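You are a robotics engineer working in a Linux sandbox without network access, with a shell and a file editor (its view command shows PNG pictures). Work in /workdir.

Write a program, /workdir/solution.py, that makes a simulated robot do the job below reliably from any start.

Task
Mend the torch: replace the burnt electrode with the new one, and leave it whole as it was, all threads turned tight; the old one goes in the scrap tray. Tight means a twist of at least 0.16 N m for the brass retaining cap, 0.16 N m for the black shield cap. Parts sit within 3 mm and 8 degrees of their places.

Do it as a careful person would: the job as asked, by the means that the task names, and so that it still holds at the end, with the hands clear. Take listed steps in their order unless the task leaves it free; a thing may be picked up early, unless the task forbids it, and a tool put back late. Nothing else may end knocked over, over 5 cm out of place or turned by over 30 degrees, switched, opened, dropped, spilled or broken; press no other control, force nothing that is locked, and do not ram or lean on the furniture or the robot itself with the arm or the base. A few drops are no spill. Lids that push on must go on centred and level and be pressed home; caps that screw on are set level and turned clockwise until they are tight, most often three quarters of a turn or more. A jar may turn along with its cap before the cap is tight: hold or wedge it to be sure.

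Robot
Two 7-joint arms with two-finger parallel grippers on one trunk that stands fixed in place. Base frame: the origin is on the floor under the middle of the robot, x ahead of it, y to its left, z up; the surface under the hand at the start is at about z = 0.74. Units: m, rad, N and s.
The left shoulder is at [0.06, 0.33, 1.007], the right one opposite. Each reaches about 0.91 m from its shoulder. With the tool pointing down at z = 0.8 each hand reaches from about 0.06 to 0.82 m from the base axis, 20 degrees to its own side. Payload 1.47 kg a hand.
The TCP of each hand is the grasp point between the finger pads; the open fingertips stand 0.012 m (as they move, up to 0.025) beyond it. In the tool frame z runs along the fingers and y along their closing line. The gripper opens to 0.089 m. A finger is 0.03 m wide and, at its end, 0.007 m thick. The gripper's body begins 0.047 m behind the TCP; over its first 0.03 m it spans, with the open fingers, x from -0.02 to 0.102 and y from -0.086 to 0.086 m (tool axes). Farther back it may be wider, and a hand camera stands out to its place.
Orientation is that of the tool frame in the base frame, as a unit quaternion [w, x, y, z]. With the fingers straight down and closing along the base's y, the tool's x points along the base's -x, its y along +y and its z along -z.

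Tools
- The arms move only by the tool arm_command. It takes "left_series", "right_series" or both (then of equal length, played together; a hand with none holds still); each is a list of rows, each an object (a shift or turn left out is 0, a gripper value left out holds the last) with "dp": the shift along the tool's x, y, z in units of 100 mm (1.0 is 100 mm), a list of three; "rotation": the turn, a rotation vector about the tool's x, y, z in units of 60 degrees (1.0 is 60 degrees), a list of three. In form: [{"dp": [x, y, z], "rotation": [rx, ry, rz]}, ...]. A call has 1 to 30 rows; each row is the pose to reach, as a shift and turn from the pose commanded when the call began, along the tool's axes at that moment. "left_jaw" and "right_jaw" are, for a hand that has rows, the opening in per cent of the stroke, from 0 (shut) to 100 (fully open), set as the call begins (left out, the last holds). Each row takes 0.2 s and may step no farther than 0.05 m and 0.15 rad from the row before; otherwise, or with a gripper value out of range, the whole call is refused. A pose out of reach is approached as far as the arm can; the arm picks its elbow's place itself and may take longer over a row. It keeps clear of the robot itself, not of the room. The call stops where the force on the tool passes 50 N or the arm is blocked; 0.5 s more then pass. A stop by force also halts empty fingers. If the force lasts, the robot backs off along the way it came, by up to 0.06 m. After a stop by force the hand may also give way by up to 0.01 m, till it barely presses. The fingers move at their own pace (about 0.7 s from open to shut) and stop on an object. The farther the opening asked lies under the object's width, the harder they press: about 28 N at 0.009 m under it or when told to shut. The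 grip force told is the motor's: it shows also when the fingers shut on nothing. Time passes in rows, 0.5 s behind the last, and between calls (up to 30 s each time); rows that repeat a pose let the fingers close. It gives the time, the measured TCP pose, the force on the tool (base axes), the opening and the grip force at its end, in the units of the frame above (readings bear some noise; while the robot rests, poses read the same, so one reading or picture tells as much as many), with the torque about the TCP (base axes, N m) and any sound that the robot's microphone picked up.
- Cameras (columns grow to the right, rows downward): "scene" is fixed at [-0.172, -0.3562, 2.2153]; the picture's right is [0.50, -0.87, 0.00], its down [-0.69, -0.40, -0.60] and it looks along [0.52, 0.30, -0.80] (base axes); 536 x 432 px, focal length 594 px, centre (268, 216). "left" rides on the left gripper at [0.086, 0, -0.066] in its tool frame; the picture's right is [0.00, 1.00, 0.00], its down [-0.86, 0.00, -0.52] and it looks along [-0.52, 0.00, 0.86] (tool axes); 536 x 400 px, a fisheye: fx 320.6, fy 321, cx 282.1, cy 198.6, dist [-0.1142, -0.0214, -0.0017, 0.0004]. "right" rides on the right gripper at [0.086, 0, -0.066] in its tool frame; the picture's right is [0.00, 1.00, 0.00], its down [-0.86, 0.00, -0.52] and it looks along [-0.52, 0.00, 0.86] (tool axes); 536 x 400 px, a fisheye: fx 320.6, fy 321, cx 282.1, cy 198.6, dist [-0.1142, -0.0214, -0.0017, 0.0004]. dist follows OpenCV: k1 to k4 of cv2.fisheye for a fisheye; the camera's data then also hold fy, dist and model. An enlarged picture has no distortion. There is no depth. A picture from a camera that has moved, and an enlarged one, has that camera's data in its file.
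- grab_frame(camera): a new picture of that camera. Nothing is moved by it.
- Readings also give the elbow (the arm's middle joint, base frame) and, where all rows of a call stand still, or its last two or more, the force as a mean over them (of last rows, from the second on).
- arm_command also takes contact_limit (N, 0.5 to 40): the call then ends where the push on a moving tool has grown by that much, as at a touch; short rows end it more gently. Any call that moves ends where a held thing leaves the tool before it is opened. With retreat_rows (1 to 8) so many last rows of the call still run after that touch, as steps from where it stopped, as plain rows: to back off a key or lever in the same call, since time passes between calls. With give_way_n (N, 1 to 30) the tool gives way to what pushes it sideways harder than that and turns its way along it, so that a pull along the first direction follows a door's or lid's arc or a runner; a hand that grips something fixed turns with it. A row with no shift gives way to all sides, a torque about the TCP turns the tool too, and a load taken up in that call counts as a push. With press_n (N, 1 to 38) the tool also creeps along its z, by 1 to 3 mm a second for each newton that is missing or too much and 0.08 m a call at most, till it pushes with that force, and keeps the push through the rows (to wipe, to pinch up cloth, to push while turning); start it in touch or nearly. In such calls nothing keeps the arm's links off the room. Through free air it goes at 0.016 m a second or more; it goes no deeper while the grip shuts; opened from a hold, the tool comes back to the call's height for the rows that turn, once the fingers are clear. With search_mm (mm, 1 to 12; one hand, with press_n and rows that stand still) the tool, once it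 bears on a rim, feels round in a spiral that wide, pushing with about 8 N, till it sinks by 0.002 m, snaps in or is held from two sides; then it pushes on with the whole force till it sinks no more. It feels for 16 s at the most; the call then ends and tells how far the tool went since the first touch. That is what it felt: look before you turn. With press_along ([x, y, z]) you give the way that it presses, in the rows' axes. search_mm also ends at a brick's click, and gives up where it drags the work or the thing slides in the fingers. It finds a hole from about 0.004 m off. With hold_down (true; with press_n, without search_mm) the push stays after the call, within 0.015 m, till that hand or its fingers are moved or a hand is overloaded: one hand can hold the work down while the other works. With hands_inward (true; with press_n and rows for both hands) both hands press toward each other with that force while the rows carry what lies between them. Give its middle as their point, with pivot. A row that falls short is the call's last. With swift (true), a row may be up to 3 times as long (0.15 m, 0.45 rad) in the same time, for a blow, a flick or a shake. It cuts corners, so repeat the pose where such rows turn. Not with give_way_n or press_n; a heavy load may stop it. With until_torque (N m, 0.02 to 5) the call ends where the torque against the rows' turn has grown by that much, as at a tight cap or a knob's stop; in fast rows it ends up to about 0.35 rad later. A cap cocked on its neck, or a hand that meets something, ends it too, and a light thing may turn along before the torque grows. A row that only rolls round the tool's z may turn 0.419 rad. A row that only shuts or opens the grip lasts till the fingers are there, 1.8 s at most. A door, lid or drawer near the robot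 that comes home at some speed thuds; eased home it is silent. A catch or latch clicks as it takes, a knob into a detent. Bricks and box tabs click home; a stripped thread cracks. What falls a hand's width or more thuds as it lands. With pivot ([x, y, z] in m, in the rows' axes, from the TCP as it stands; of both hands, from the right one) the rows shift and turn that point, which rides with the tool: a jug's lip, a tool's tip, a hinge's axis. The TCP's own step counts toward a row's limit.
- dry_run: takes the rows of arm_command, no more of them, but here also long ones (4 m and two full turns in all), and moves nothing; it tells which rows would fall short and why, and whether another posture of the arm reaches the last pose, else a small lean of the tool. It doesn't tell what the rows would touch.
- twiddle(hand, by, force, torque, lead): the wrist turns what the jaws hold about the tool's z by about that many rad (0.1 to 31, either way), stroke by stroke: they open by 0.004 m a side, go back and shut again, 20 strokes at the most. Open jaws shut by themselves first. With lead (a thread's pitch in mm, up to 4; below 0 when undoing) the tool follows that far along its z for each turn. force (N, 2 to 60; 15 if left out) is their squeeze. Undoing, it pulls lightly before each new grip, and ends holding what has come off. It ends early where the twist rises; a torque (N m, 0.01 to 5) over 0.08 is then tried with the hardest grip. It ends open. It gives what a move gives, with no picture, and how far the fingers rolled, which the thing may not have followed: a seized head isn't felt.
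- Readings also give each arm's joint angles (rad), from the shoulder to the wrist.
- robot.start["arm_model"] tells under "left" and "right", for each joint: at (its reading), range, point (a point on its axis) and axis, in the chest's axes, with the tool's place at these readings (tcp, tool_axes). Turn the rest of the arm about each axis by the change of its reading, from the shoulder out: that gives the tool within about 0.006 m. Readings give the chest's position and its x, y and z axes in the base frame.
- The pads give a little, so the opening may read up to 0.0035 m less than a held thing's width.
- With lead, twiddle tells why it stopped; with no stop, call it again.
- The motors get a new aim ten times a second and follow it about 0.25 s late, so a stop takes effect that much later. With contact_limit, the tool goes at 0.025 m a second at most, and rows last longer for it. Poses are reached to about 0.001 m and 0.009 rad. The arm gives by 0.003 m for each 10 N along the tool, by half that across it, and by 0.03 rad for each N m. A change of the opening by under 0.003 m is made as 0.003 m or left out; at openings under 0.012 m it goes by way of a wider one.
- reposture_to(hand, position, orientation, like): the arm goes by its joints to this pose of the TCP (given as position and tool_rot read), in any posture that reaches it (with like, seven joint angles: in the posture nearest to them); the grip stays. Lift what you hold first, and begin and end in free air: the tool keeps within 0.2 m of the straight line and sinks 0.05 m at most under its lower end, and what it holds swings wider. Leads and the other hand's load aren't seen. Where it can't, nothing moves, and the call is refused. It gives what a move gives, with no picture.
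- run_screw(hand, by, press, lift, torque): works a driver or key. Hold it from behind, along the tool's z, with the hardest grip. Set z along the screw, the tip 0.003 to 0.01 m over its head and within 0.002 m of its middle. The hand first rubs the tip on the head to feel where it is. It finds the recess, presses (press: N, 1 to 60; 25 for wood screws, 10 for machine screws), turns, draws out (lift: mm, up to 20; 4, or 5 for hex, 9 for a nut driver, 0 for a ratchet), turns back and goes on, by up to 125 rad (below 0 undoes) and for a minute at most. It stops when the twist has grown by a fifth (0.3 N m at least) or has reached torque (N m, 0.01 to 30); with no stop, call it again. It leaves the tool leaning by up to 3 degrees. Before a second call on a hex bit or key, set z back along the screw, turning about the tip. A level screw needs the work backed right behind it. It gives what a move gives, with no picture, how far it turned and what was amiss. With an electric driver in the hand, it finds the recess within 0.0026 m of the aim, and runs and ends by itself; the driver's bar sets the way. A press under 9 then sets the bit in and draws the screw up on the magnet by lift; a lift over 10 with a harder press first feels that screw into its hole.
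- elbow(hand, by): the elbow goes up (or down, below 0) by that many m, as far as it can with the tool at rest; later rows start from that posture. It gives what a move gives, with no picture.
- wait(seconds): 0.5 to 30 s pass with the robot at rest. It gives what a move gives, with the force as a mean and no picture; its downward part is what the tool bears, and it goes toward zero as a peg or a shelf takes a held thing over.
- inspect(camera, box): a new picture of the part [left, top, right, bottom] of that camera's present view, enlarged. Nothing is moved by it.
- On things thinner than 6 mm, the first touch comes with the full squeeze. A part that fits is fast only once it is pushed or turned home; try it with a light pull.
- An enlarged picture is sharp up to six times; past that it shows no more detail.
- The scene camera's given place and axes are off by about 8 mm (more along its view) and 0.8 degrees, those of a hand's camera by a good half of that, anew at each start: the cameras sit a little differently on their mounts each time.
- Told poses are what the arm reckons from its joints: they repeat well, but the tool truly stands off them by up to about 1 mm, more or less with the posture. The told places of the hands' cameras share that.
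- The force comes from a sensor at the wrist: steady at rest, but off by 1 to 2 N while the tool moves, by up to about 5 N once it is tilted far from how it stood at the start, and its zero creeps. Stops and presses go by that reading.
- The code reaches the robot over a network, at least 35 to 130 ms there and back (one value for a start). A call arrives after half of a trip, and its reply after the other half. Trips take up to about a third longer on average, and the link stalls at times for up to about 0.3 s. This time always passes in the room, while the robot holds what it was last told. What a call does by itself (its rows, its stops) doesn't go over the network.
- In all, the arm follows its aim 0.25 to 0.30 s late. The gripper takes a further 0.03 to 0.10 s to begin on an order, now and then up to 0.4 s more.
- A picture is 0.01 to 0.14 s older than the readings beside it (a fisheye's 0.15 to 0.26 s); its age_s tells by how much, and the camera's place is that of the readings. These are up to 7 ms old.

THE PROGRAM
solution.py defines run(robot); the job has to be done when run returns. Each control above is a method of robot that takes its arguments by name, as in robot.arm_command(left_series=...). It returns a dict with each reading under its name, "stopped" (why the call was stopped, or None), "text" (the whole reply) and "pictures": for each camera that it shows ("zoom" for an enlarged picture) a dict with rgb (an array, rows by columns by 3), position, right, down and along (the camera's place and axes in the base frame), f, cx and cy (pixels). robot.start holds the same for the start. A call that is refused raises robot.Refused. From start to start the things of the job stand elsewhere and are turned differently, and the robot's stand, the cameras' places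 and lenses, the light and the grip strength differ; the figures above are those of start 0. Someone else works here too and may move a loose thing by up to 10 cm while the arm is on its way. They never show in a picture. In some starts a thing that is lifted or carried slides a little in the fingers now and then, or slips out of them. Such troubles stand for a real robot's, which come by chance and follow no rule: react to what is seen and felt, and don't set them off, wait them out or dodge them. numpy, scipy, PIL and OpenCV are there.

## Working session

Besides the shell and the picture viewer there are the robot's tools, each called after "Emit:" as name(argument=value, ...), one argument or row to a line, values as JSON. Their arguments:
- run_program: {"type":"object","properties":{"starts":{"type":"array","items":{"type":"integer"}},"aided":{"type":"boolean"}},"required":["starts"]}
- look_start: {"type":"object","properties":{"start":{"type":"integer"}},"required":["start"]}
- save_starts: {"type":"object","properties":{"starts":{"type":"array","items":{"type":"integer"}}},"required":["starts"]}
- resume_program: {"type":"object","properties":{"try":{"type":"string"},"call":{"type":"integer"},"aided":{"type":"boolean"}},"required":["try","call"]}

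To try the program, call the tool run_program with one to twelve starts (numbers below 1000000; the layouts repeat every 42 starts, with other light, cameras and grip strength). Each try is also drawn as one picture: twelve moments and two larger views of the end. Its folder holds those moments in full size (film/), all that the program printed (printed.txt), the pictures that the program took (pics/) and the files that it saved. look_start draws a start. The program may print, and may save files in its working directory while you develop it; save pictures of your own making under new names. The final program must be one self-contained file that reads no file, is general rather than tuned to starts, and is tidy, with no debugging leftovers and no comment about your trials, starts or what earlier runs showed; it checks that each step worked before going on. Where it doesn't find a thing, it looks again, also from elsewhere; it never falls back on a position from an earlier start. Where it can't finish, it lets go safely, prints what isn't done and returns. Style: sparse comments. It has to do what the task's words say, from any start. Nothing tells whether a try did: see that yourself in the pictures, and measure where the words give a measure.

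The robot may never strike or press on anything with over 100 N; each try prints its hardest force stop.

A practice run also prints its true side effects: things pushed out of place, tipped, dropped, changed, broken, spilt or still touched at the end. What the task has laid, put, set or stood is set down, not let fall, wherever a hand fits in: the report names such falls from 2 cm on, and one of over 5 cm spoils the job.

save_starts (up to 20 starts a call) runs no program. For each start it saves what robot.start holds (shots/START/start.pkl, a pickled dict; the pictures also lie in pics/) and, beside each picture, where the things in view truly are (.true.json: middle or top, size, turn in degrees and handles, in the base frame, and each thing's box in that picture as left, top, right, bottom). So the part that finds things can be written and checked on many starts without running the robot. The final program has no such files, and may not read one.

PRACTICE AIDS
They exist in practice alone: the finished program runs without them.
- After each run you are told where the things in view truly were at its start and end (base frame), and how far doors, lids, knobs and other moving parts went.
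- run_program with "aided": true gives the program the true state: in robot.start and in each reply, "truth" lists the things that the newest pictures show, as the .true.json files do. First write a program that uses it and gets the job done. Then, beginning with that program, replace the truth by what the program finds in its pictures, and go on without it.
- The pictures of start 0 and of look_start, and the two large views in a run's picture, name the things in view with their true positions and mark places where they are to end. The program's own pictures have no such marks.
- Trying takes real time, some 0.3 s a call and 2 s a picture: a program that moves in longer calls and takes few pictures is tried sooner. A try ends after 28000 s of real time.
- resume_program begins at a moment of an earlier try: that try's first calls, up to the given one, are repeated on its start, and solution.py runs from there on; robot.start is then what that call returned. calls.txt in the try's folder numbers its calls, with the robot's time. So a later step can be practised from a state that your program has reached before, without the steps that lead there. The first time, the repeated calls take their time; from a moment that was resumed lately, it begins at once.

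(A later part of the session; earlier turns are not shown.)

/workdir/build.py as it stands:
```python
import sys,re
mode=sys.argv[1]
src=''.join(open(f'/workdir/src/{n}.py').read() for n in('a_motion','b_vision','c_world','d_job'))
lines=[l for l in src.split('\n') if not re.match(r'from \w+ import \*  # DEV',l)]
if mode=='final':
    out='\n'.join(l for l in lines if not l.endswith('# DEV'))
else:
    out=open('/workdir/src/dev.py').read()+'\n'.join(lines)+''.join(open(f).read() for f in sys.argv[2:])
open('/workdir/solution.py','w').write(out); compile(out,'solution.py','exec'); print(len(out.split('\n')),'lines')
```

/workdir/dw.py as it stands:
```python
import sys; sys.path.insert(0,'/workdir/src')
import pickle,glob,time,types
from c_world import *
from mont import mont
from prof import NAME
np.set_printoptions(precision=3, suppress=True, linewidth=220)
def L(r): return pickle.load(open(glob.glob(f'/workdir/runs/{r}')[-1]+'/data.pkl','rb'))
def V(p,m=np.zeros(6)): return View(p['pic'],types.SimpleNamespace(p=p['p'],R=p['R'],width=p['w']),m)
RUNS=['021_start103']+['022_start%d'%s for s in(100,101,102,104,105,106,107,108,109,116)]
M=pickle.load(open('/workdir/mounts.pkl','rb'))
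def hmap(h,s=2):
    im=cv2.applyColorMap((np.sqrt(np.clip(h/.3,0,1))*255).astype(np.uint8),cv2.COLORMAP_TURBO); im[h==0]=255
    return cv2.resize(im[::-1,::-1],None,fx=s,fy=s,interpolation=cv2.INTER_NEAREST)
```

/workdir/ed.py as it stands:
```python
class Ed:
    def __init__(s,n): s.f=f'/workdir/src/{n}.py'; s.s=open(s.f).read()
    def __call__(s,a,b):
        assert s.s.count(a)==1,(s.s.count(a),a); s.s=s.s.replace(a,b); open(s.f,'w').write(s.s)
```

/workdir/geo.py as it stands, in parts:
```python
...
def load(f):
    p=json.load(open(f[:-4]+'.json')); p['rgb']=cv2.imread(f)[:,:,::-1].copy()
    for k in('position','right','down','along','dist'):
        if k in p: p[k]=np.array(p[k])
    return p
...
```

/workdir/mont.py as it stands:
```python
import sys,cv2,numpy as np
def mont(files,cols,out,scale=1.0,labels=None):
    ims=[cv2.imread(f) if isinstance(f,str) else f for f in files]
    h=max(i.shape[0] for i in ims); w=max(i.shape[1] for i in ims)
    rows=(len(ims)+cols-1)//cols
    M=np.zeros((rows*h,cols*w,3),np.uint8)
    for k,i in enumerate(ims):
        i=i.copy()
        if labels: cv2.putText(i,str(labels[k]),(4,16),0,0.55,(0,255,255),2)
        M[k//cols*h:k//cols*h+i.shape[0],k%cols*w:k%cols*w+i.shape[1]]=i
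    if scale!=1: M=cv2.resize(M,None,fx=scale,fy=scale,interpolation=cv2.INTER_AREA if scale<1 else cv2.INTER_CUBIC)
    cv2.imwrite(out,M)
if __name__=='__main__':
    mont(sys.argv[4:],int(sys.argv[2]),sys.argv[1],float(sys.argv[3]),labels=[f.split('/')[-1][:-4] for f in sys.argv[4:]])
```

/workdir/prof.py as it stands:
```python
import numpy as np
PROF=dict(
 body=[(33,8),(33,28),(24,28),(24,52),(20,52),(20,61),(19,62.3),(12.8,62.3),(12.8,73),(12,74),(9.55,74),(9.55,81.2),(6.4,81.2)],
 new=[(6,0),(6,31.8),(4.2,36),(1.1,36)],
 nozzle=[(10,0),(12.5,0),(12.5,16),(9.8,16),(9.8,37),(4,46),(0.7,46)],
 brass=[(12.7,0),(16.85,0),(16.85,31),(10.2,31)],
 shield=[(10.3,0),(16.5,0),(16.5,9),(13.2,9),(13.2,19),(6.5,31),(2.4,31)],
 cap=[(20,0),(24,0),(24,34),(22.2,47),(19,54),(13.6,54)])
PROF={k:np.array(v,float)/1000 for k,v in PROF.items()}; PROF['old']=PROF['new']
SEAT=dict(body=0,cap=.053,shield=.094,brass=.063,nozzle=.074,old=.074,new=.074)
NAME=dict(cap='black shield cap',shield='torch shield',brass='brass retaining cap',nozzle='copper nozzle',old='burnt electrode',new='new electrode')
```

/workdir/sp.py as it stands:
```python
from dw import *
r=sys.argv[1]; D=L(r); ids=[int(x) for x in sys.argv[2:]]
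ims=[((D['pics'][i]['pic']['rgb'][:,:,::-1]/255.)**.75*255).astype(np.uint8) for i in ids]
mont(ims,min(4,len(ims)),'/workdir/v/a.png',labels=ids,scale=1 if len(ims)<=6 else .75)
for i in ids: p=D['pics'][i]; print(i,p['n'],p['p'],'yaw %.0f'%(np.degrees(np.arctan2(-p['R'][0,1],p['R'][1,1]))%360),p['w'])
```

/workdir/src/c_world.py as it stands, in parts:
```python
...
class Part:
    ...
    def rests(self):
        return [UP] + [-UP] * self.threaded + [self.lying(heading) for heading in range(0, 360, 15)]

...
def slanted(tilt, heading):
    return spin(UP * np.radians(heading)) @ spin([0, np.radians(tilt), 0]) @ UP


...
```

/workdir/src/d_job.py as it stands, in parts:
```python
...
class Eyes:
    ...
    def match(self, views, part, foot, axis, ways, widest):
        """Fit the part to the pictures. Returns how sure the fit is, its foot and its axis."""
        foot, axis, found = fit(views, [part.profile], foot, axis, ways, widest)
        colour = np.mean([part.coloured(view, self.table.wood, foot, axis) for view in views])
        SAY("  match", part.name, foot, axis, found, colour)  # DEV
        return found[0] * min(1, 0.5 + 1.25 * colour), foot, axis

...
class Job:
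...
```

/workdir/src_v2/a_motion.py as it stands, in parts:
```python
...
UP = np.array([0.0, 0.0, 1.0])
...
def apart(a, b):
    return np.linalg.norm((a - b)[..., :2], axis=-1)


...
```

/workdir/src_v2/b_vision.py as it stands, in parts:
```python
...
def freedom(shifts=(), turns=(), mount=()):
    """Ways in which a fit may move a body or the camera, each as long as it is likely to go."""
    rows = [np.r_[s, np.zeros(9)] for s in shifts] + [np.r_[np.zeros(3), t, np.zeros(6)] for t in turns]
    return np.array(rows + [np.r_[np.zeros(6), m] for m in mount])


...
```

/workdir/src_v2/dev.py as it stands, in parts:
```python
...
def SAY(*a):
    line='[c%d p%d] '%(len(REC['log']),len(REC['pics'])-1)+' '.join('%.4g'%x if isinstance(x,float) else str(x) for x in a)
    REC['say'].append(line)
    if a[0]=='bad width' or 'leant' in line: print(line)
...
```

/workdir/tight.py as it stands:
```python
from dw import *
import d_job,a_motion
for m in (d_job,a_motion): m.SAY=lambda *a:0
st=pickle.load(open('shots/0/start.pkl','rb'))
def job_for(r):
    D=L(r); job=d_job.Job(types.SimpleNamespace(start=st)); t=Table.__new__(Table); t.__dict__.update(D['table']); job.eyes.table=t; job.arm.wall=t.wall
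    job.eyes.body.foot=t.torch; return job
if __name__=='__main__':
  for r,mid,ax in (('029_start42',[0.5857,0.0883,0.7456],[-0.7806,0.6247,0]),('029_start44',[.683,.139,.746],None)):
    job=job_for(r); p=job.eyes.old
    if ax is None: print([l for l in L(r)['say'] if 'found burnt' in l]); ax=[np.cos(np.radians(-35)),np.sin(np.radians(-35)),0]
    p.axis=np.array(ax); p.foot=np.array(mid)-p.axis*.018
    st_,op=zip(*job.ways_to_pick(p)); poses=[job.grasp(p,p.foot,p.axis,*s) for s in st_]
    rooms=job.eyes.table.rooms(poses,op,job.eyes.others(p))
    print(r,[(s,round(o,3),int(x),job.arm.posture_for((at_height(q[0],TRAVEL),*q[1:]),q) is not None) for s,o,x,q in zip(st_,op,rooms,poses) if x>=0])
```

```bash
cd /workdir && grep -v "  match" runs/038_start49/say.txt | sed -n '/find nozzle/,$p' | cut -c1-210 | head -8; python - <<'E'
from dw import *
D=L('038_start49'); print([p['truth'].get('copper nozzle') for p in D['pics'] if p['truth'].get('copper nozzle')][-1])
D=L('038_start50'); last=None
for i,p in enumerate(D['pics']):
    t=p['truth'].get('brass wire guide')
    if t and (t['centre'],t['tilt'])!=last: last=(t['centre'],t['tilt']); print(i,p['n'],t)
E
grep -v "  match" runs/038_start50/say.txt | sed -n '/HANDLE new/,/HANDLE nozzle/p' | cut -c1-210
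```

```text
[c249 p87] find nozzle [array([0.7001, 0.2608, 0.9202])]
[c252 p92] examined [0.7001 0.26   0.837 ] (np.float64(0.43675920353650416), array([0.6989, 0.2591, 0.8024]), array([0.0345, 0.0232, 0.9991]))
[c255 p97] examined [ 0.9041 -0.024   0.7525] (np.float64(0.43675920353650416), array([0.6989, 0.2591, 0.8024]), array([0.0345, 0.0232, 0.9991]))
[c259 p101] examined [ 0.9041 -0.064   0.7525] (np.float64(0.43675920353650416), array([0.6989, 0.2591, 0.8024]), array([0.0345, 0.0232, 0.9991]))
[c263 p105] examined [ 0.9201 -0.104   0.7525] (np.float64(0.43675920353650416), array([0.6989, 0.2591, 0.8024]), array([0.0345, 0.0232, 0.9991]))
[c265 p109] examined [ 0.7161 -0.124   0.7525] (np.float64(0.43675920353650416), array([0.6989, 0.2591, 0.8024]), array([0.0345, 0.0232, 0.9991]))
[c270 p114] examined [0.5401 0.264  0.7525] (np.float64(0.43675920353650416), array([0.6989, 0.2591, 0.8024]), array([0.0345, 0.0232, 0.9991]))
[c274 p118] examined [ 0.9481 -0.028   0.7525] (np.float64(0.43675920353650416), array([0.6989, 0.2591, 0.8024]), array([0.0345, 0.0232, 0.9991]))
{'name': 'copper nozzle', 'centre': [0.541, 0.256, 0.765], 'size': [0.025, 0.025, 0.046], 'yaw': -155.0, 'tilt': 47, 'foot_top_z': [0.737, 0.793]}
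0 4 {'name': 'brass wire guide', 'centre': [0.675, -0.123, 0.755], 'size': [0.051, 0.014, 0.03], 'yaw': -90.0, 'tilt': 0, 'foot_top_z': [0.74, 0.77]}
55 180 {'name': 'brass wire guide', 'centre': [0.675, -0.135, 0.756], 'size': [0.051, 0.014, 0.03], 'yaw': -91.0, 'tilt': 47, 'foot_top_z': [0.727, 0.785]}
[c157 p43] HANDLE new electrode fit_on False
[c158 p43] choose 63 117 ((array([ 0.6945, -0.0598,  0.779 ]), np.float64(150.0), 20), np.int64(3))
[c166 p46] SOUND ['heard: thud'] [ 0.6957 -0.0599  0.9199]
[c168 p46] find new electrode [array([ 0.6957, -0.0598,  0.9197])]
[c171 p51] examined [ 0.6604 -0.102   0.746 ] (np.float64(0.5519872793817153), array([ 0.6881, -0.0982,  0.746 ]), array([-0.9679, -0.2512,  0.011 ]))
[c171 p51] found new electrode [ 0.6707 -0.1027  0.7462] [-0.9679 -0.2512  0.011 ] 0.552 1
[c171 p51] HANDLE new electrode fit_on False
[c172 p51] choose 2 14 ((array([ 0.6696, -0.0986,  0.7705]), np.float64(104.54871352590999), 25), np.int64(3))
[c180 p54] choose 0 690 ((array([0.4941, 0.1427, 0.77  ]), 150, 0), np.int64(5))
[c182 p55] gap new electrode -0.0004226 [-0.3  0.3  0.8]
[c184 p56] HANDLE new electrode fit_on False
[c186 p56] choose 0 89 ((array([0.4832, 0.137 , 0.7696]), np.float64(58.92160660496785), -28), np.int64(3))
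[c195 p59] choose 0 1038 ((array([0.4925, 0.1414, 0.7698]), 240, 58), np.int64(5))
[c197 p59] gap new electrode 0.001545 [ 0.4 -0.1  1.7]
[c199 p60] HANDLE new electrode fit_on False
[c202 p60] choose 0 96 ((array([0.5039, 0.1612, 0.779 ]), 90, 0), np.int64(5))
[c211 p63] gap new electrode 0.0001 [0.  0.1 0.5]
[c214 p64] HANDLE nozzle fit_on False
```

```bash
cd /workdir && python sp.py 038_start50 50 52 53 54
```

```text
50 171 [0.661 0.048 0.98 ] yaw 90 0.0
52 172 [ 0.67  -0.099  0.92 ] yaw 105 0.0267
53 173 [ 0.67  -0.099  0.794] yaw 105 0.0479
54 176 [ 0.67  -0.098  0.77 ] yaw 105 0.0479
```

View /workdir/v/a.png

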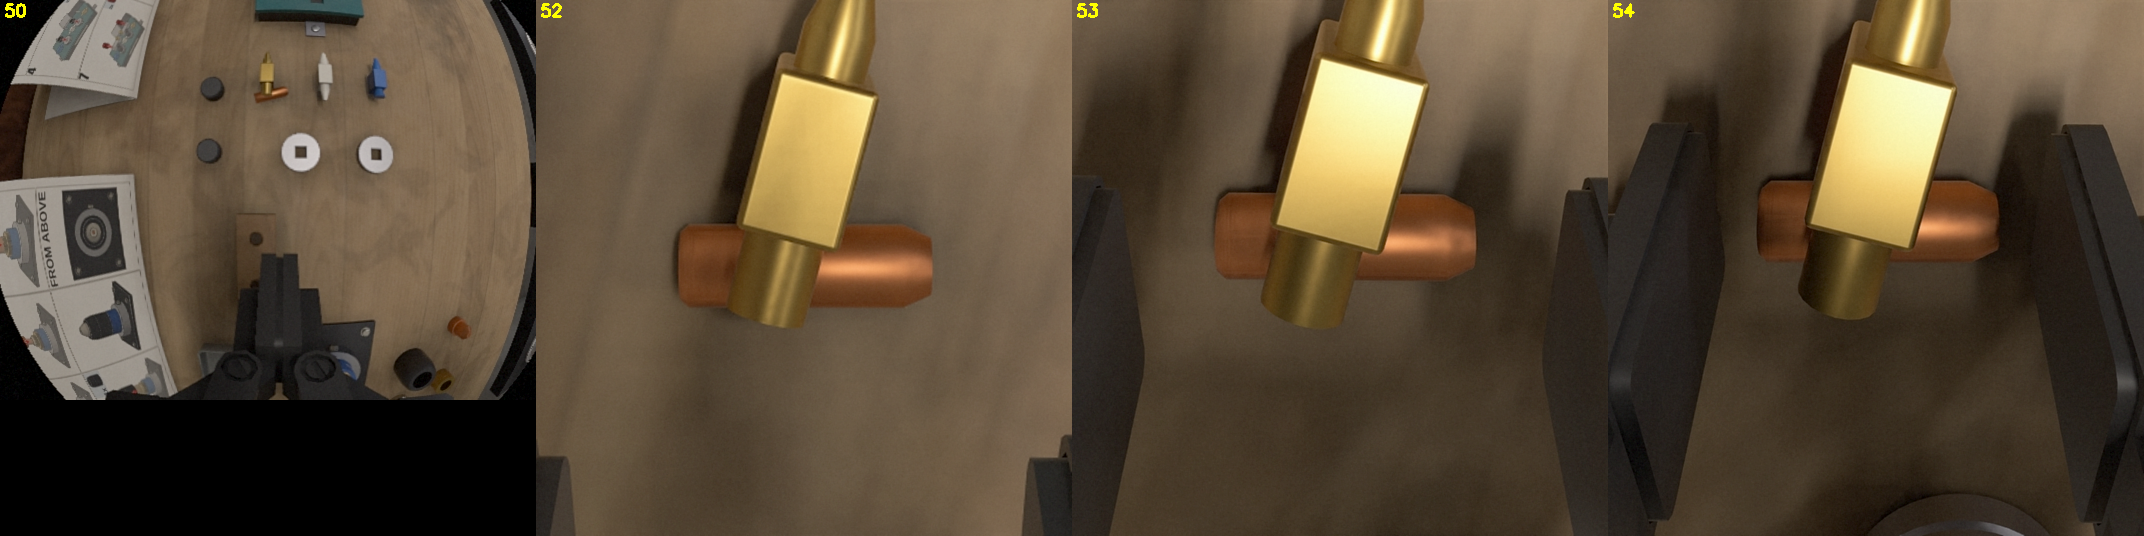

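```bash
cd /workdir && python - <<'E'
from ed import Ed
d=Ed('d_job'); c=Ed('c_world')
d('''        SAY("  match", part.name, foot, axis, found, colour)  # DEV
        return found[0] * min(1, 0.5 + 1.25 * colour), foot, axis
''','''        SAY("  match", part.name, foot, axis, found, colour)  # DEV
        seat = self.seat(part)
        possible = foot[2] > seat[2] - 0.004 or apart(foot + axis * part.height / 2, seat) > 0.026 + part.radius
        return possible * found[0] * min(1, 0.5 + 1.25 * colour), foot, axis
''')
d('''        """How the part may rest near the place, or hang on the torch: feet, their axis and the fit's freedom."""''',
  '''        """How the part may hang on the torch, or rest or lean near the place: feet, their axis and their freedom."""''')
d('''            axes = [UP] + [slanted(tilt, heading) for tilt in (10, 20, 32, 45, 60) for heading in range(0, 360, 30)]
            return [(feet.reshape(-1, 3), axis, freedom(np.eye(3) * 0.002, np.eye(3)[:2] * 0.1)) for axis in axes]
''','''            ways = freedom(np.eye(3) * 0.002, np.eye(3)[:2] * 0.1)
            return [(feet.reshape(-1, 3), axis, ways) for axis in [UP] + slants(10, 20, 32, 45, 60)]
''')
d('''for axis in part.rests()]

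    def examine''','''for axis in part.rests() + slants(42, 58, 74)]

    def examine''')
c('''def resting_freedom(axis):
    return freedom(np.eye(3)[:2] * 0.002, [] if abs(axis[2]) > 0.9 else [UP * 0.1, np.cross(UP, axis) * 0.03])
''','''def slants(*tilts):
    return [slanted(tilt, heading) for tilt in tilts for heading in range(0, 360, 30)]


def resting_freedom(axis):
    return freedom(np.eye(3)[:2] * 0.002, [] if abs(axis[2]) > 0.9 else [UP * 0.1, np.cross(UP, axis) * 0.03])
''')
E
cat exf.py | head -50
```

```text
from tight import *
import re
from multiprocessing import Pool
cv2.setNumThreads(1)
def cases(r):
    D=L(r); part=None; last=0; out=[]
    for l in D['say']:
        k=int(re.match(r'\[c\d+ p(-?\d+)',l).group(1)); t=l.split('] ',1)[1]
        if t.startswith('find '): part=t[5:].split(' [')[0]; last=k; grp=[]
        if t.startswith('examined'):
            place=np.array([float(x) for x in re.search(r'\[([^\]]*)\]',t).group(1).split()])
            z=[i for i in range(last+1,k+1) if 'dist' not in D['pics'][i]['pic'] and D['pics'][i]['p'][2]>.96][-2:]; last=k
            tr=None
            for p in D['pics'][max(k-8,0):k+8]:
                tr=p['truth'].get({'shield':'torch shield','nozzle':'copper nozzle'}.get(part,part),tr)
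            out.append([r,part,place,z,None]); grp.append(out[-1])
        if t.startswith('found '):
            c=np.array([float(x) for x in re.search(r'\[([^\]]*)\]',t).group(1).split()])
            for g in grp: g[4]=dict(centre=c)
    return out
def one(r):
    D=L(r); e=job_for(r).eyes; res=[]
    for _,name,place,z,tr in cases(r):
        part=[p for p in e.built_in+[e.new] if p.name==name][0]; vs=iter([V(D['pics'][i],D['pics'][i]['mount']) for i in z])
        e.both_sides=lambda p:z; e.zoom=lambda *a:next(vs)
        s,f,a=e.examine(part,place)
        if f is None: continue
        near=tr is not None and apart(tr['centre'],f+a*part.height/2)<.012
        err=np.linalg.norm(f+a*part.height/2-tr['centre'])*1e3 if tr else -1
        res.append((r[2:],name[:5],bool(near),round(float(s),2),(f+a*part.height/2).round(2).tolist()[:2],round(np.degrees(np.arccos(a[2]))),len(z)))
    return res
if __name__=='__main__':
    R=[f.split('/')[-1] for pat in sys.argv[1:] for f in sorted(glob.glob('runs/'+pat))]
    with Pool(2) as p: res=sum(p.map(one,R,1),[])
    pos=sorted((x for x in res if x[2]),key=lambda x:x[3]); neg=sorted((x for x in res if not x[2]),key=lambda x:-x[3])
    print(len(pos),len(neg)); print('POS',*pos[:6],sep='\n'); print('NEG',*neg[:14],sep='\n')
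```

```bash
cd /workdir && cat > exg.py <<'E'
from tight import *
import re,time
from multiprocessing import Pool
cv2.setNumThreads(1)
NM={'shield':'torch shield','nozzle':'copper nozzle'}
vec=lambda t:[np.array([float(x) for x in m.split()]) for m in re.findall(r'\[([^\]]*)\]',t)]
def cases(r):
    D=L(r); part=None; last=0; out=[]
    for l in D['say']:
        k=int(re.match(r'\[c\d+ p(-?\d+)',l).group(1)); t=l.split('] ',1)[1]
        if t.startswith('find '): part=t[5:].split(' [')[0]; last=k; grp=[]
        if t.startswith('examined'):
            place=vec(t)[0]
            z=[i for i in range(last+1,k+1) if 'dist' not in D['pics'][i]['pic'] and D['pics'][i]['p'][2]>.96][-2:]; last=k
            tr=None
            for p in D['pics'][max(k-3,0):k+1]: tr=p['truth'].get(NM.get(part,part),tr)
            out.append([r,part,place,z,tr]); grp.append(out[-1])
        if t.startswith('found '):
            c,a=vec(t)[:2]
            for g in grp:
                if not D['pics'][0]['truth']: g[4]=dict(centre=c,tilt=np.degrees(np.arccos(np.clip(a[2],-1,1))))
    return out
def one(r):
    D=L(r); e=job_for(r).eyes; res=[]; seen=[]
    for _,name,place,z,tr in cases(r):
        if sum(n==name and apart(p,place)<.015 for n,p in seen)>0 and (tr is None or apart(np.array(tr['centre']),place)>.04): continue
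        seen.append((name,place))
        part=[p for p in e.built_in+[e.new] if p.name==name][0]; vs=iter([V(D['pics'][i],D['pics'][i]['mount']) for i in z])
        e.both_sides=lambda p:z; e.zoom=lambda *a:next(vs); t0=time.process_time()
        s,f,a=e.examine(part,place)
        if f is None: continue
        near=tr is not None and apart(np.array(tr['centre']),f+a*part.height/2)<.012
        res.append((r[1:],name[:5],bool(near),round(float(s),2),(f+a*part.height/2-e.table.torch).round(3).tolist(),round(np.degrees(np.arccos(np.clip(a[2],-1,1)))),tr and round(tr['tilt']),len(z),round(time.process_time()-t0)))
    return res
if __name__=='__main__':
    R=[f.split('/')[-1] for pat in sys.argv[1:] for f in sorted(glob.glob('runs/'+pat))]
    with Pool(2) as p: res=sum(p.map(one,R,1),[])
    pickle.dump(res,open('exg.pkl','wb'))
    pos=sorted((x for x in res if x[2]),key=lambda x:x[3]); neg=sorted((x for x in res if not x[2]),key=lambda x:-x[3])
    print(len(pos),len(neg),'cpu',np.mean([x[-1] for x in res])); print('POS',*pos[:8],sep='\n'); print('TILT',*[x for x in pos if abs(x[5]-x[6])>6],sep='\n'); print('NEG',*neg[:12],sep='\n')
E
OMP_NUM_THREADS=1 timeout 3000 python exg.py '03[3-8]_*'
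```

```text
multiprocessing.pool.RemoteTraceback: 
"""
Traceback (most recent call last):
  File "/workdir/exg.py", line 25, in one
    for _,name,place,z,tr in cases(r):
                             ~~~~~^^^
  File "/workdir/exg.py", line 13, in cases
    place=vec(t)[0]
          ~~~^^^
  File "/workdir/exg.py", line 6, in <lambda>
    vec=lambda t:[np.array([float(x) for x in m.split()]) for m in re.findall(r'\[([^\]]*)\]',t)]
                            ~~~~~^^^
ValueError: could not convert string to float: '0.6485,'
"""

The above exception was the direct cause of the following exception:

Traceback (most recent call last):
  File "/workdir/exg.py", line 37, in <module>
    with Pool(2) as p: res=sum(p.map(one,R,1),[])
                               ~~~~~^^^^^^^^^
ValueError: could not convert string to float: '0.6485,'
```

```bash
cd /workdir && sed -i 's/for x in m.split()\]) for m in/for x in m.replace(","," ").split()]) for m in/' exg.py && OMP_NUM_THREADS=1 timeout 3000 python exg.py '03[3-8]_*'
```

```text
Still running in the background as job /tmp/bash_jobs.1000/5feec3828ea1 (pid 8471).
```

```bash
cat /tmp/bash_jobs.1000/5feec3828ea1/stdout /tmp/bash_jobs.1000/5feec3828ea1/stderr; cd /workdir; python -c "
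import pickle
for x in pickle.load(open('exg.pkl','rb')):
    if x[0] in('38_start49','36_start43') and x[2]: print(x)"
```

```text
133 87 cpu 7.236363636363636
POS
('36_start43', 'shiel', True, 0.39, [0.011, 0.004, 0.12], 48, 43, 2, 12)
('38_start52', 'nozzl', True, 0.44, [-0.182, -0.116, 0.01], 100, 97, 2, 10)
('38_start49', 'shiel', True, 0.51, [-0.104, 0.173, 0.014], 108, 108, 2, 11)
('38_start50', 'new e', True, 0.55, [0.07, -0.313, 0.006], 89, 90, 2, 7)
('38_start52', 'nozzl', True, 0.55, [-0.182, -0.116, 0.011], 99, 97, 2, 7)
('38_start52', 'brass', True, 0.56, [-0.147, -0.033, 0.016], 94, 90, 2, 7)
('38_start50', 'nozzl', True, 0.57, [-0.132, -0.034, 0.012], 97, 97, 2, 8)
('35_start42', 'new e', True, 0.58, [0.02, -0.194, 0.005], 93, 90, 2, 5)
TILT
NEG
('36_start43', 'shiel', False, 0.39, [0.148, -0.045, 0.014], 107, 43, 2, 7)
('35_start44', 'burnt', False, 0.38, [0.041, 0.041, 0.013], 93, 13, 2, 4)
('36_start43', 'shiel', False, 0.37, [0.213, -0.424, 0.014], 107, 43, 2, 10)
('38_start50', 'brass', False, 0.37, [-0.005, 0.001, 0.077], 21, 0, 2, 9)
('38_start50', 'nozzl', False, 0.34, [-0.003, -0.001, 0.096], 7, 97, 2, 9)
('35_start44', 'burnt', False, 0.31, [-0.346, 0.202, 0.005], 92, 13, 1, 2)
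('36_start43', 'shiel', False, 0.31, [-0.129, 0.018, 0.023], 42, 43, 1, 5)
('38_start49', 'nozzl', False, 0.31, [-0.004, -0.006, 0.093], 24, 47, 2, 10)
('36_start43', 'shiel', False, 0.3, [-0.015, -0.397, 0.018], 93, 43, 2, 9)
('36_start43', 'shiel', False, 0.3, [0.029, 0.071, 0.02], 74, 43, 2, 9)
('36_start43', 'shiel', False, 0.29, [0.016, 0.073, 0.019], 79, 43, 2, 8)
('38_start42', 'black', False, 0.29, [0.205, -0.371, 0.034], 49, 90, 2, 11)
('36_start43', 'new e', True, 0.75, [0.076, -0.0, 0.018], 0, 0, 2, 6)
('36_start43', 'black', True, 0.79, [0.0, 0.003, 0.099], 14, 14, 2, 11)
('36_start43', 'shiel', True, 0.39, [0.011, 0.004, 0.12], 48, 43, 2, 12)
('36_start43', 'shiel', True, 0.64, [0.011, 0.004, 0.122], 44, 43, 2, 8)
('38_start49', 'new e', True, 0.7, [0.141, -0.103, 0.018], 0, 0, 2, 8)
('38_start49', 'black', True, 0.88, [-0.112, 0.015, 0.027], 0, 0, 2, 12)
('38_start49', 'shiel', True, 0.51, [-0.104, 0.173, 0.014], 108, 108, 2, 11)
('38_start49', 'burnt', True, 0.84, [-0.104, -0.145, 0.022], 0, 0, 2, 7)
('38_start49', 'new e', True, 0.71, [0.141, -0.103, 0.018], 0, 0, 2, 6)
('38_start49', 'nozzl', True, 0.81, [-0.159, -0.004, 0.024], 46, 47, 2, 7)
('38_start49', 'nozzl', True, 0.79, [-0.159, -0.005, 0.024], 46, 47, 2, 8)
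```

```bash
cd /workdir && cat > inj_misc.py <<'E'

# fault injection: wrong belief about the tray and about the held part's place
_S=dict(seen=set(),rng=None)
_scrap,_fit=Job.scrap,Job.fit_on
def rng_(job):
    _S['rng']=_S['rng'] or np.random.default_rng(int(abs(job.eyes.mount[0])*1e7)); return _S['rng']
def scrap(self,part):
    if 'tray' not in _S['seen']:
        _S['seen'].add('tray'); t=self.eyes.table; r=rng_(self)
        while True:
            a=r.uniform(0,6.3); q=t.tray+r.uniform(.05,.1)*np.array([np.cos(a),np.sin(a),0])
            if apart(q,t.torch)>.125 and not t.blocked[apart(t.cells,q)<.04].any(): break
        print('TRAY',((q-t.tray)*1e3).astype(int)); t.tray=q
    return _scrap(self,part)
def fit_on(self,part):
    if part.name not in _S['seen'] and self.held_axis[2]<-.999:
        _S['seen'].add(part.name); r=rng_(self); a=r.uniform(0,6.3); d=r.uniform(.0015,.004)
        self.held_foot=self.held_foot+d*np.array([np.cos(a),np.sin(a),0]); print('OFF',part.name[:6],'%.1f'%(d*1e3))
    return _fit(self,part)
Job.scrap,Job.fit_on=scrap,fit_on
_feel=Job.feel_in
def feel_in(self,*a):
    r=_feel(self,*a); print('  feel',r); return r
Job.feel_in=feel_in
E
python build.py dev inj_misc.py
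```

```text
1276 lines
```

Emit:
run_program(
  starts=[42,43,44,45,47,49],
  aided=true,
)

```text
start 42: the program ran to its end; ended at 568 s after 336 calls; force stops 0; side effects: none; picture: runs/039_start42/film.png
truly, at the start (base frame, m): new electrode middle [0.69, -0.012, 0.758], turned -116.0 degrees; torch shield middle [0.65, 0.16, 0.85], turned -90.0 degrees; black shield cap middle [0.65, 0.16, 0.82], turned -90.0 degrees; plasma scrap top [0.608, 0.027, 0.744], turned -74.0 degrees; blue wire guide middle [0.605, -0.174, 0.755], turned -90.0 degrees; drive roll middle [0.61, -0.088, 0.747], turned -90.0 degrees
truly, at the end (base frame, m): new electrode middle [0.65, 0.159, 0.832], turned -164.0 degrees; copper nozzle middle [0.65, 0.16, 0.837], turned -91.0 degrees; torch shield middle [0.65, 0.16, 0.85], turned -90.0 degrees; brass retaining cap middle [0.65, 0.16, 0.819], turned 106.0 degrees; black shield cap middle [0.65, 0.16, 0.82], turned 111.0 degrees; burnt electrode middle [0.605, 0.024, 0.762], turned -165.0 degrees; plasma scrap top [0.608, 0.027, 0.744], turned -74.0 degrees; scrap tray middle [0.608, 0.027, 0.752], turned -74.0 degrees; drive roll middle [0.61, -0.088, 0.747], turned -90.0 degrees; drive roll middle [0.69, -0.088, 0.747], turned -90.0 degrees; leaflet middle [0.935, 0.176, 0.873], turned -105.0 degrees; blue wire guide middle [0.605, -0.174, 0.755], turned -90.0 degrees; black roll knob middle [0.785, -0.09, 0.749], turned -90.0 degrees; white wire guide middle [0.665, -0.17, 0.755], turned -90.0 degrees
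TRAY [-59 -43   0]
OFF new el 2.4
OFF nozzle 3.6
  feel True
OFF brass  1.6
The brass retaining cap is turned to 0.30 N m.
OFF shield 3.2
OFF black  3.8
The black shield cap is turned to 0.27 N m.
The torch is mended.
t 567.6 calls 271 pics 65 reposes 3

start 43: the program ran to its end; ended at 584 s after 345 calls; force stops 0; side effects: none; picture: runs/039_start43/film.png
truly, at the start (base frame, m): new electrode middle [0.676, 0.21, 0.758], turned 14.0 degrees; torch shield middle [0.6, 0.21, 0.85], turned -90.0 degrees; black shield cap middle [0.6, 0.21, 0.82], turned -90.0 degrees; plasma scrap top [0.608, 0.068, 0.744], turned -88.0 degrees; blue wire guide middle [0.555, -0.124, 0.755], turned -90.0 degrees; drive roll middle [0.56, -0.038, 0.747], turned -90.0 degrees
truly, at the end (base frame, m): new electrode middle [0.6, 0.21, 0.832], turned 16.0 degrees; copper nozzle middle [0.6, 0.21, 0.837], turned -91.0 degrees; torch shield middle [0.6, 0.21, 0.85], turned -90.0 degrees; brass retaining cap middle [0.6, 0.21, 0.819], turned 110.0 degrees; black shield cap middle [0.6, 0.21, 0.82], turned 107.0 degrees; burnt electrode middle [0.608, 0.066, 0.762], turned -90.0 degrees; plasma scrap top [0.608, 0.068, 0.744], turned -88.0 degrees; scrap tray middle [0.608, 0.068, 0.752], turned -88.0 degrees; drive roll middle [0.56, -0.038, 0.747], turned -90.0 degrees; drive roll middle [0.64, -0.038, 0.747], turned -90.0 degrees; leaflet middle [0.844, 0.238, 0.873], turned -77.0 degrees; black roll knob middle [0.735, -0.04, 0.749], turned -90.0 degrees; blue wire guide middle [0.555, -0.124, 0.755], turned -90.0 degrees; white wire guide middle [0.615, -0.12, 0.755], turned -90.0 degrees; brass wire guide middle [0.675, -0.123, 0.755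], turned -90.0 degrees; black roll knob middle [0.735, -0.11, 0.749], turned -90.0 degrees
TRAY [-61  -5   0]
OFF new el 1.7
OFF nozzle 3.4
  feel False
OFF brass  2.3
  feel True
The brass retaining cap is turned to 0.29 N m.
OFF shield 3.6
OFF black  1.7
The black shield cap is turned to 0.27 N m.
The torch is mended.
t 584.0 calls 277 pics 68 reposes 3

start 44: the program ran to its end; ended at 671 s after 371 calls; force stops 0; side effects: none; picture: runs/039_start44/film.png
truly, at the start (base frame, m): new electrode middle [0.649, 0.246, 0.758], turned 54.0 degrees; torch shield middle [0.6, 0.16, 0.85], turned -90.0 degrees; black shield cap middle [0.6, 0.16, 0.82], turned -90.0 degrees; plasma scrap top [0.751, 0.156, 0.744], turned 149.0 degrees; drive roll middle [0.56, -0.088, 0.747], turned -90.0 degrees; blue wire guide middle [0.555, -0.174, 0.755], turned -90.0 degrees
truly, at the end (base frame, m): new electrode middle [0.6, 0.16, 0.832], turned 58.0 degrees; copper nozzle middle [0.6, 0.16, 0.837], turned -79.0 degrees; torch shield middle [0.6, 0.16, 0.85], turned -89.0 degrees; brass retaining cap middle [0.6, 0.16, 0.819], turned 93.0 degrees; black shield cap middle [0.6, 0.16, 0.82], turned 105.0 degrees; burnt electrode middle [0.744, 0.146, 0.75], turned -39.0 degrees; plasma scrap top [0.751, 0.156, 0.744], turned 149.0 degrees; scrap tray middle [0.751, 0.156, 0.752], turned 149.0 degrees; drive roll middle [0.56, -0.088, 0.747], turned -90.0 degrees; drive roll middle [0.64, -0.088, 0.747], turned -90.0 degrees; black roll knob middle [0.735, -0.09, 0.749], turned -90.0 degrees; pressure arm middle [0.568, -0.582, 0.752], turned -90.0 degrees; blue wire guide middle [0.555, -0.174, 0.755], turned -90.0 degrees; white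 wire guide middle [0.615, -0.17, 0.755], turned -90.0 degrees; leaflet middle [0.955, 0.15, 0.873], turned -88.0 degrees; brass wire guide middle [0.675, -0.173, 0.755], turned -90.0 degrees
TRAY [ 67 -12   0]
OFF new el 1.8
  feel True
OFF nozzle 3.9
  feel True
OFF brass  2.1
The brass retaining cap is turned to 0.28 N m.
OFF shield 1.9
OFF black  3.0
The black shield cap is turned to 0.28 N m.
The torch is mended.
t 671.2 calls 298 pics 73 reposes 13

start 45: the program ran to its end; ended at 603 s after 342 calls; force stops 0; side effects: none; picture: runs/039_start45/film.png
truly, at the start (base frame, m): new electrode middle [0.791, 0.168, 0.758], turned -123.0 degrees; torch shield middle [0.65, 0.21, 0.85], turned -90.0 degrees; black shield cap middle [0.65, 0.21, 0.82], turned -90.0 degrees; plasma scrap top [0.596, 0.06, 0.744], turned -84.0 degrees; blue wire guide middle [0.605, -0.124, 0.755], turned -90.0 degrees; drive roll middle [0.61, -0.038, 0.747], turned -90.0 degrees; scrap tray middle [0.596, 0.06, 0.752], turned -84.0 degrees; white wire guide middle [0.665, -0.12, 0.755], turned -90.0 degrees
truly, at the end (base frame, m): new electrode middle [0.65, 0.21, 0.832], turned -171.0 degrees; copper nozzle middle [0.65, 0.21, 0.837], turned -89.0 degrees; torch shield middle [0.65, 0.21, 0.85], turned -89.0 degrees; brass retaining cap middle [0.65, 0.21, 0.819], turned 108.0 degrees; black shield cap middle [0.65, 0.21, 0.82], turned 96.0 degrees; burnt electrode middle [0.599, 0.062, 0.762], turned -90.0 degrees; plasma scrap top [0.596, 0.06, 0.744], turned -84.0 degrees; scrap tray middle [0.596, 0.06, 0.752], turned -84.0 degrees; drive roll middle [0.61, -0.038, 0.747], turned -90.0 degrees; drive roll middle [0.69, -0.038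, 0.747], turned -90.0 degrees; blue wire guide middle [0.605, -0.124, 0.755], turned -90.0 degrees; pressure arm middle [0.618, -0.532, 0.752], turned -90.0 degrees; white wire guide middle [0.665, -0.12, 0.755], turned -90.0 degrees; black roll knob middle [0.785, -0.04, 0.749], turned -90.0 degrees; brass wire guide middle [0.725, -0.123, 0.755], turned -90.0 degrees
TRAY [78  2  0]
OFF new el 2.8
  feel True
OFF nozzle 2.9
  feel True
OFF brass  1.7
The brass retaining cap is turned to 0.28 N m.
OFF shield 1.8
OFF black  2.3
The black shield cap is turned to 0.27 N m.
The torch is mended.
t 603.3 calls 276 pics 66 reposes 3

start 47: the program ran to its end; ended at 603 s after 357 calls; force stops 0; side effects: none; picture: runs/039_start47/film.png
truly, at the start (base frame, m): new electrode middle [0.528, 0.106, 0.758], turned -151.0 degrees; torch shield middle [0.6, 0.16, 0.85], turned -90.0 degrees; black shield cap middle [0.6, 0.16, 0.82], turned -90.0 degrees; plasma scrap top [0.589, 0.006, 0.744], turned -88.0 degrees; drive roll middle [0.56, -0.088, 0.747], turned -90.0 degrees; blue wire guide middle [0.555, -0.174, 0.755], turned -90.0 degrees; white wire guide middle [0.615, -0.17, 0.755], turned -90.0 degrees; scrap tray middle [0.589, 0.006, 0.752], turned -88.0 degrees; drive roll middle [0.64, -0.088, 0.747], turned -90.0 degrees; brass wire guide middle [0.675, -0.173, 0.755], turned -90.0 degrees; black roll knob middle [0.735, -0.09, 0.749], turned -90.0 degrees; black roll knob middle [0.735, -0.16, 0.749], turned -90.0 degrees
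truly, at the end (base frame, m): new electrode middle [0.6, 0.16, 0.832], turned -152.0 degrees; copper nozzle middle [0.6, 0.159, 0.837], turned -90.0 degrees; torch shield middle [0.6, 0.16, 0.85], turned -90.0 degrees; black shield cap middle [0.6, 0.16, 0.82], turned 112.0 degrees; burnt electrode middle [0.588, 0.003, 0.762], turned -90.0 degrees; plasma scrap top [0.589, 0.006, 0.744], turned -88.0 degrees; scrap tray middle [0.589, 0.006, 0.752], turned -88.0 degrees; pressure arm middle [0.568, -0.582, 0.752], turned -90.0 degrees; drive roll middle [0.56, -0.088, 0.747], turned -90.0 degrees; drive roll middle [0.64, -0.088, 0.747], turned -90.0 degrees; pressure arm middle [0.663, -0.582, 0.752], turned -90.0 degrees; leaflet middle [0.916, 0.082, 0.873], turned -98.0 degrees; black roll knob middle [0.735, -0.09, 0.749], turned -90.0 degrees; blue wire guide middle [0.555, -0.174, 0.755], turned -90.0 degrees; white wire guide middle [0.615, -0.17, 0.755], turned -90.0 degrees; brass wire guide middle [0.675, -0.173, 0.755], turned -90.0 degrees
Looking for it again: the nozzle slipped out of the fingers.
TRAY [-87 -32   0]
OFF new el 2.7
OFF nozzle 3.6
  feel False
OFF brass  2.2
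  feel True
The brass retaining cap is turned to 0.29 N m.
OFF shield 3.4
OFF black  2.4
The black shield cap is turned to 0.27 N m.
The torch is mended.
t 603.4 calls 287 pics 69 reposes 5

start 49: the program ran to its end; ended at 617 s after 369 calls; force stops 0; side effects: none; picture: runs/039_start49/film.png
truly, at the start (base frame, m): new electrode middle [0.841, 0.157, 0.758], turned -135.0 degrees; torch shield middle [0.7, 0.26, 0.85], turned -90.0 degrees; black shield cap middle [0.7, 0.26, 0.82], turned -90.0 degrees; plasma scrap top [0.597, 0.119, 0.744], turned -81.0 degrees; blue wire guide middle [0.655, -0.074, 0.755], turned -90.0 degrees; drive roll middle [0.66, 0.012, 0.747], turned -90.0 degrees; scrap tray middle [0.597, 0.119, 0.752], turned -81.0 degrees; white wire guide middle [0.715, -0.07, 0.755], turned -90.0 degrees
truly, at the end (base frame, m): new electrode middle [0.7, 0.26, 0.832], turned -98.0 degrees; copper nozzle middle [0.7, 0.26, 0.837], turned -90.0 degrees; torch shield middle [0.7, 0.26, 0.85], turned -89.0 degrees; black shield cap middle [0.7, 0.26, 0.82], turned 93.0 degrees; burnt electrode middle [0.599, 0.121, 0.762], turned -90.0 degrees; plasma scrap top [0.597, 0.118, 0.744], turned -81.0 degrees; scrap tray middle [0.597, 0.118, 0.752], turned -81.0 degrees; drive roll middle [0.66, 0.012, 0.747], turned -90.0 degrees; drive roll middle [0.74, 0.012, 0.747], turned -90.0 degrees; black roll knob middle [0.835, 0.01, 0.749], turned -90.0 degrees; pressure arm middle [0.668, -0.482, 0.752], turned -90.0 degrees
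TRAY [74 -5  0]
OFF new el 3.5
  feel True
OFF nozzle 3.6
  feel False
OFF brass  3.6
  feel True
The brass retaining cap is turned to 0.31 N m.
OFF shield 3.7
OFF black  3.0
The black shield cap is turned to 0.27 N m.
The torch is mended.
t 617.3 calls 296 pics 73 reposes 5
```

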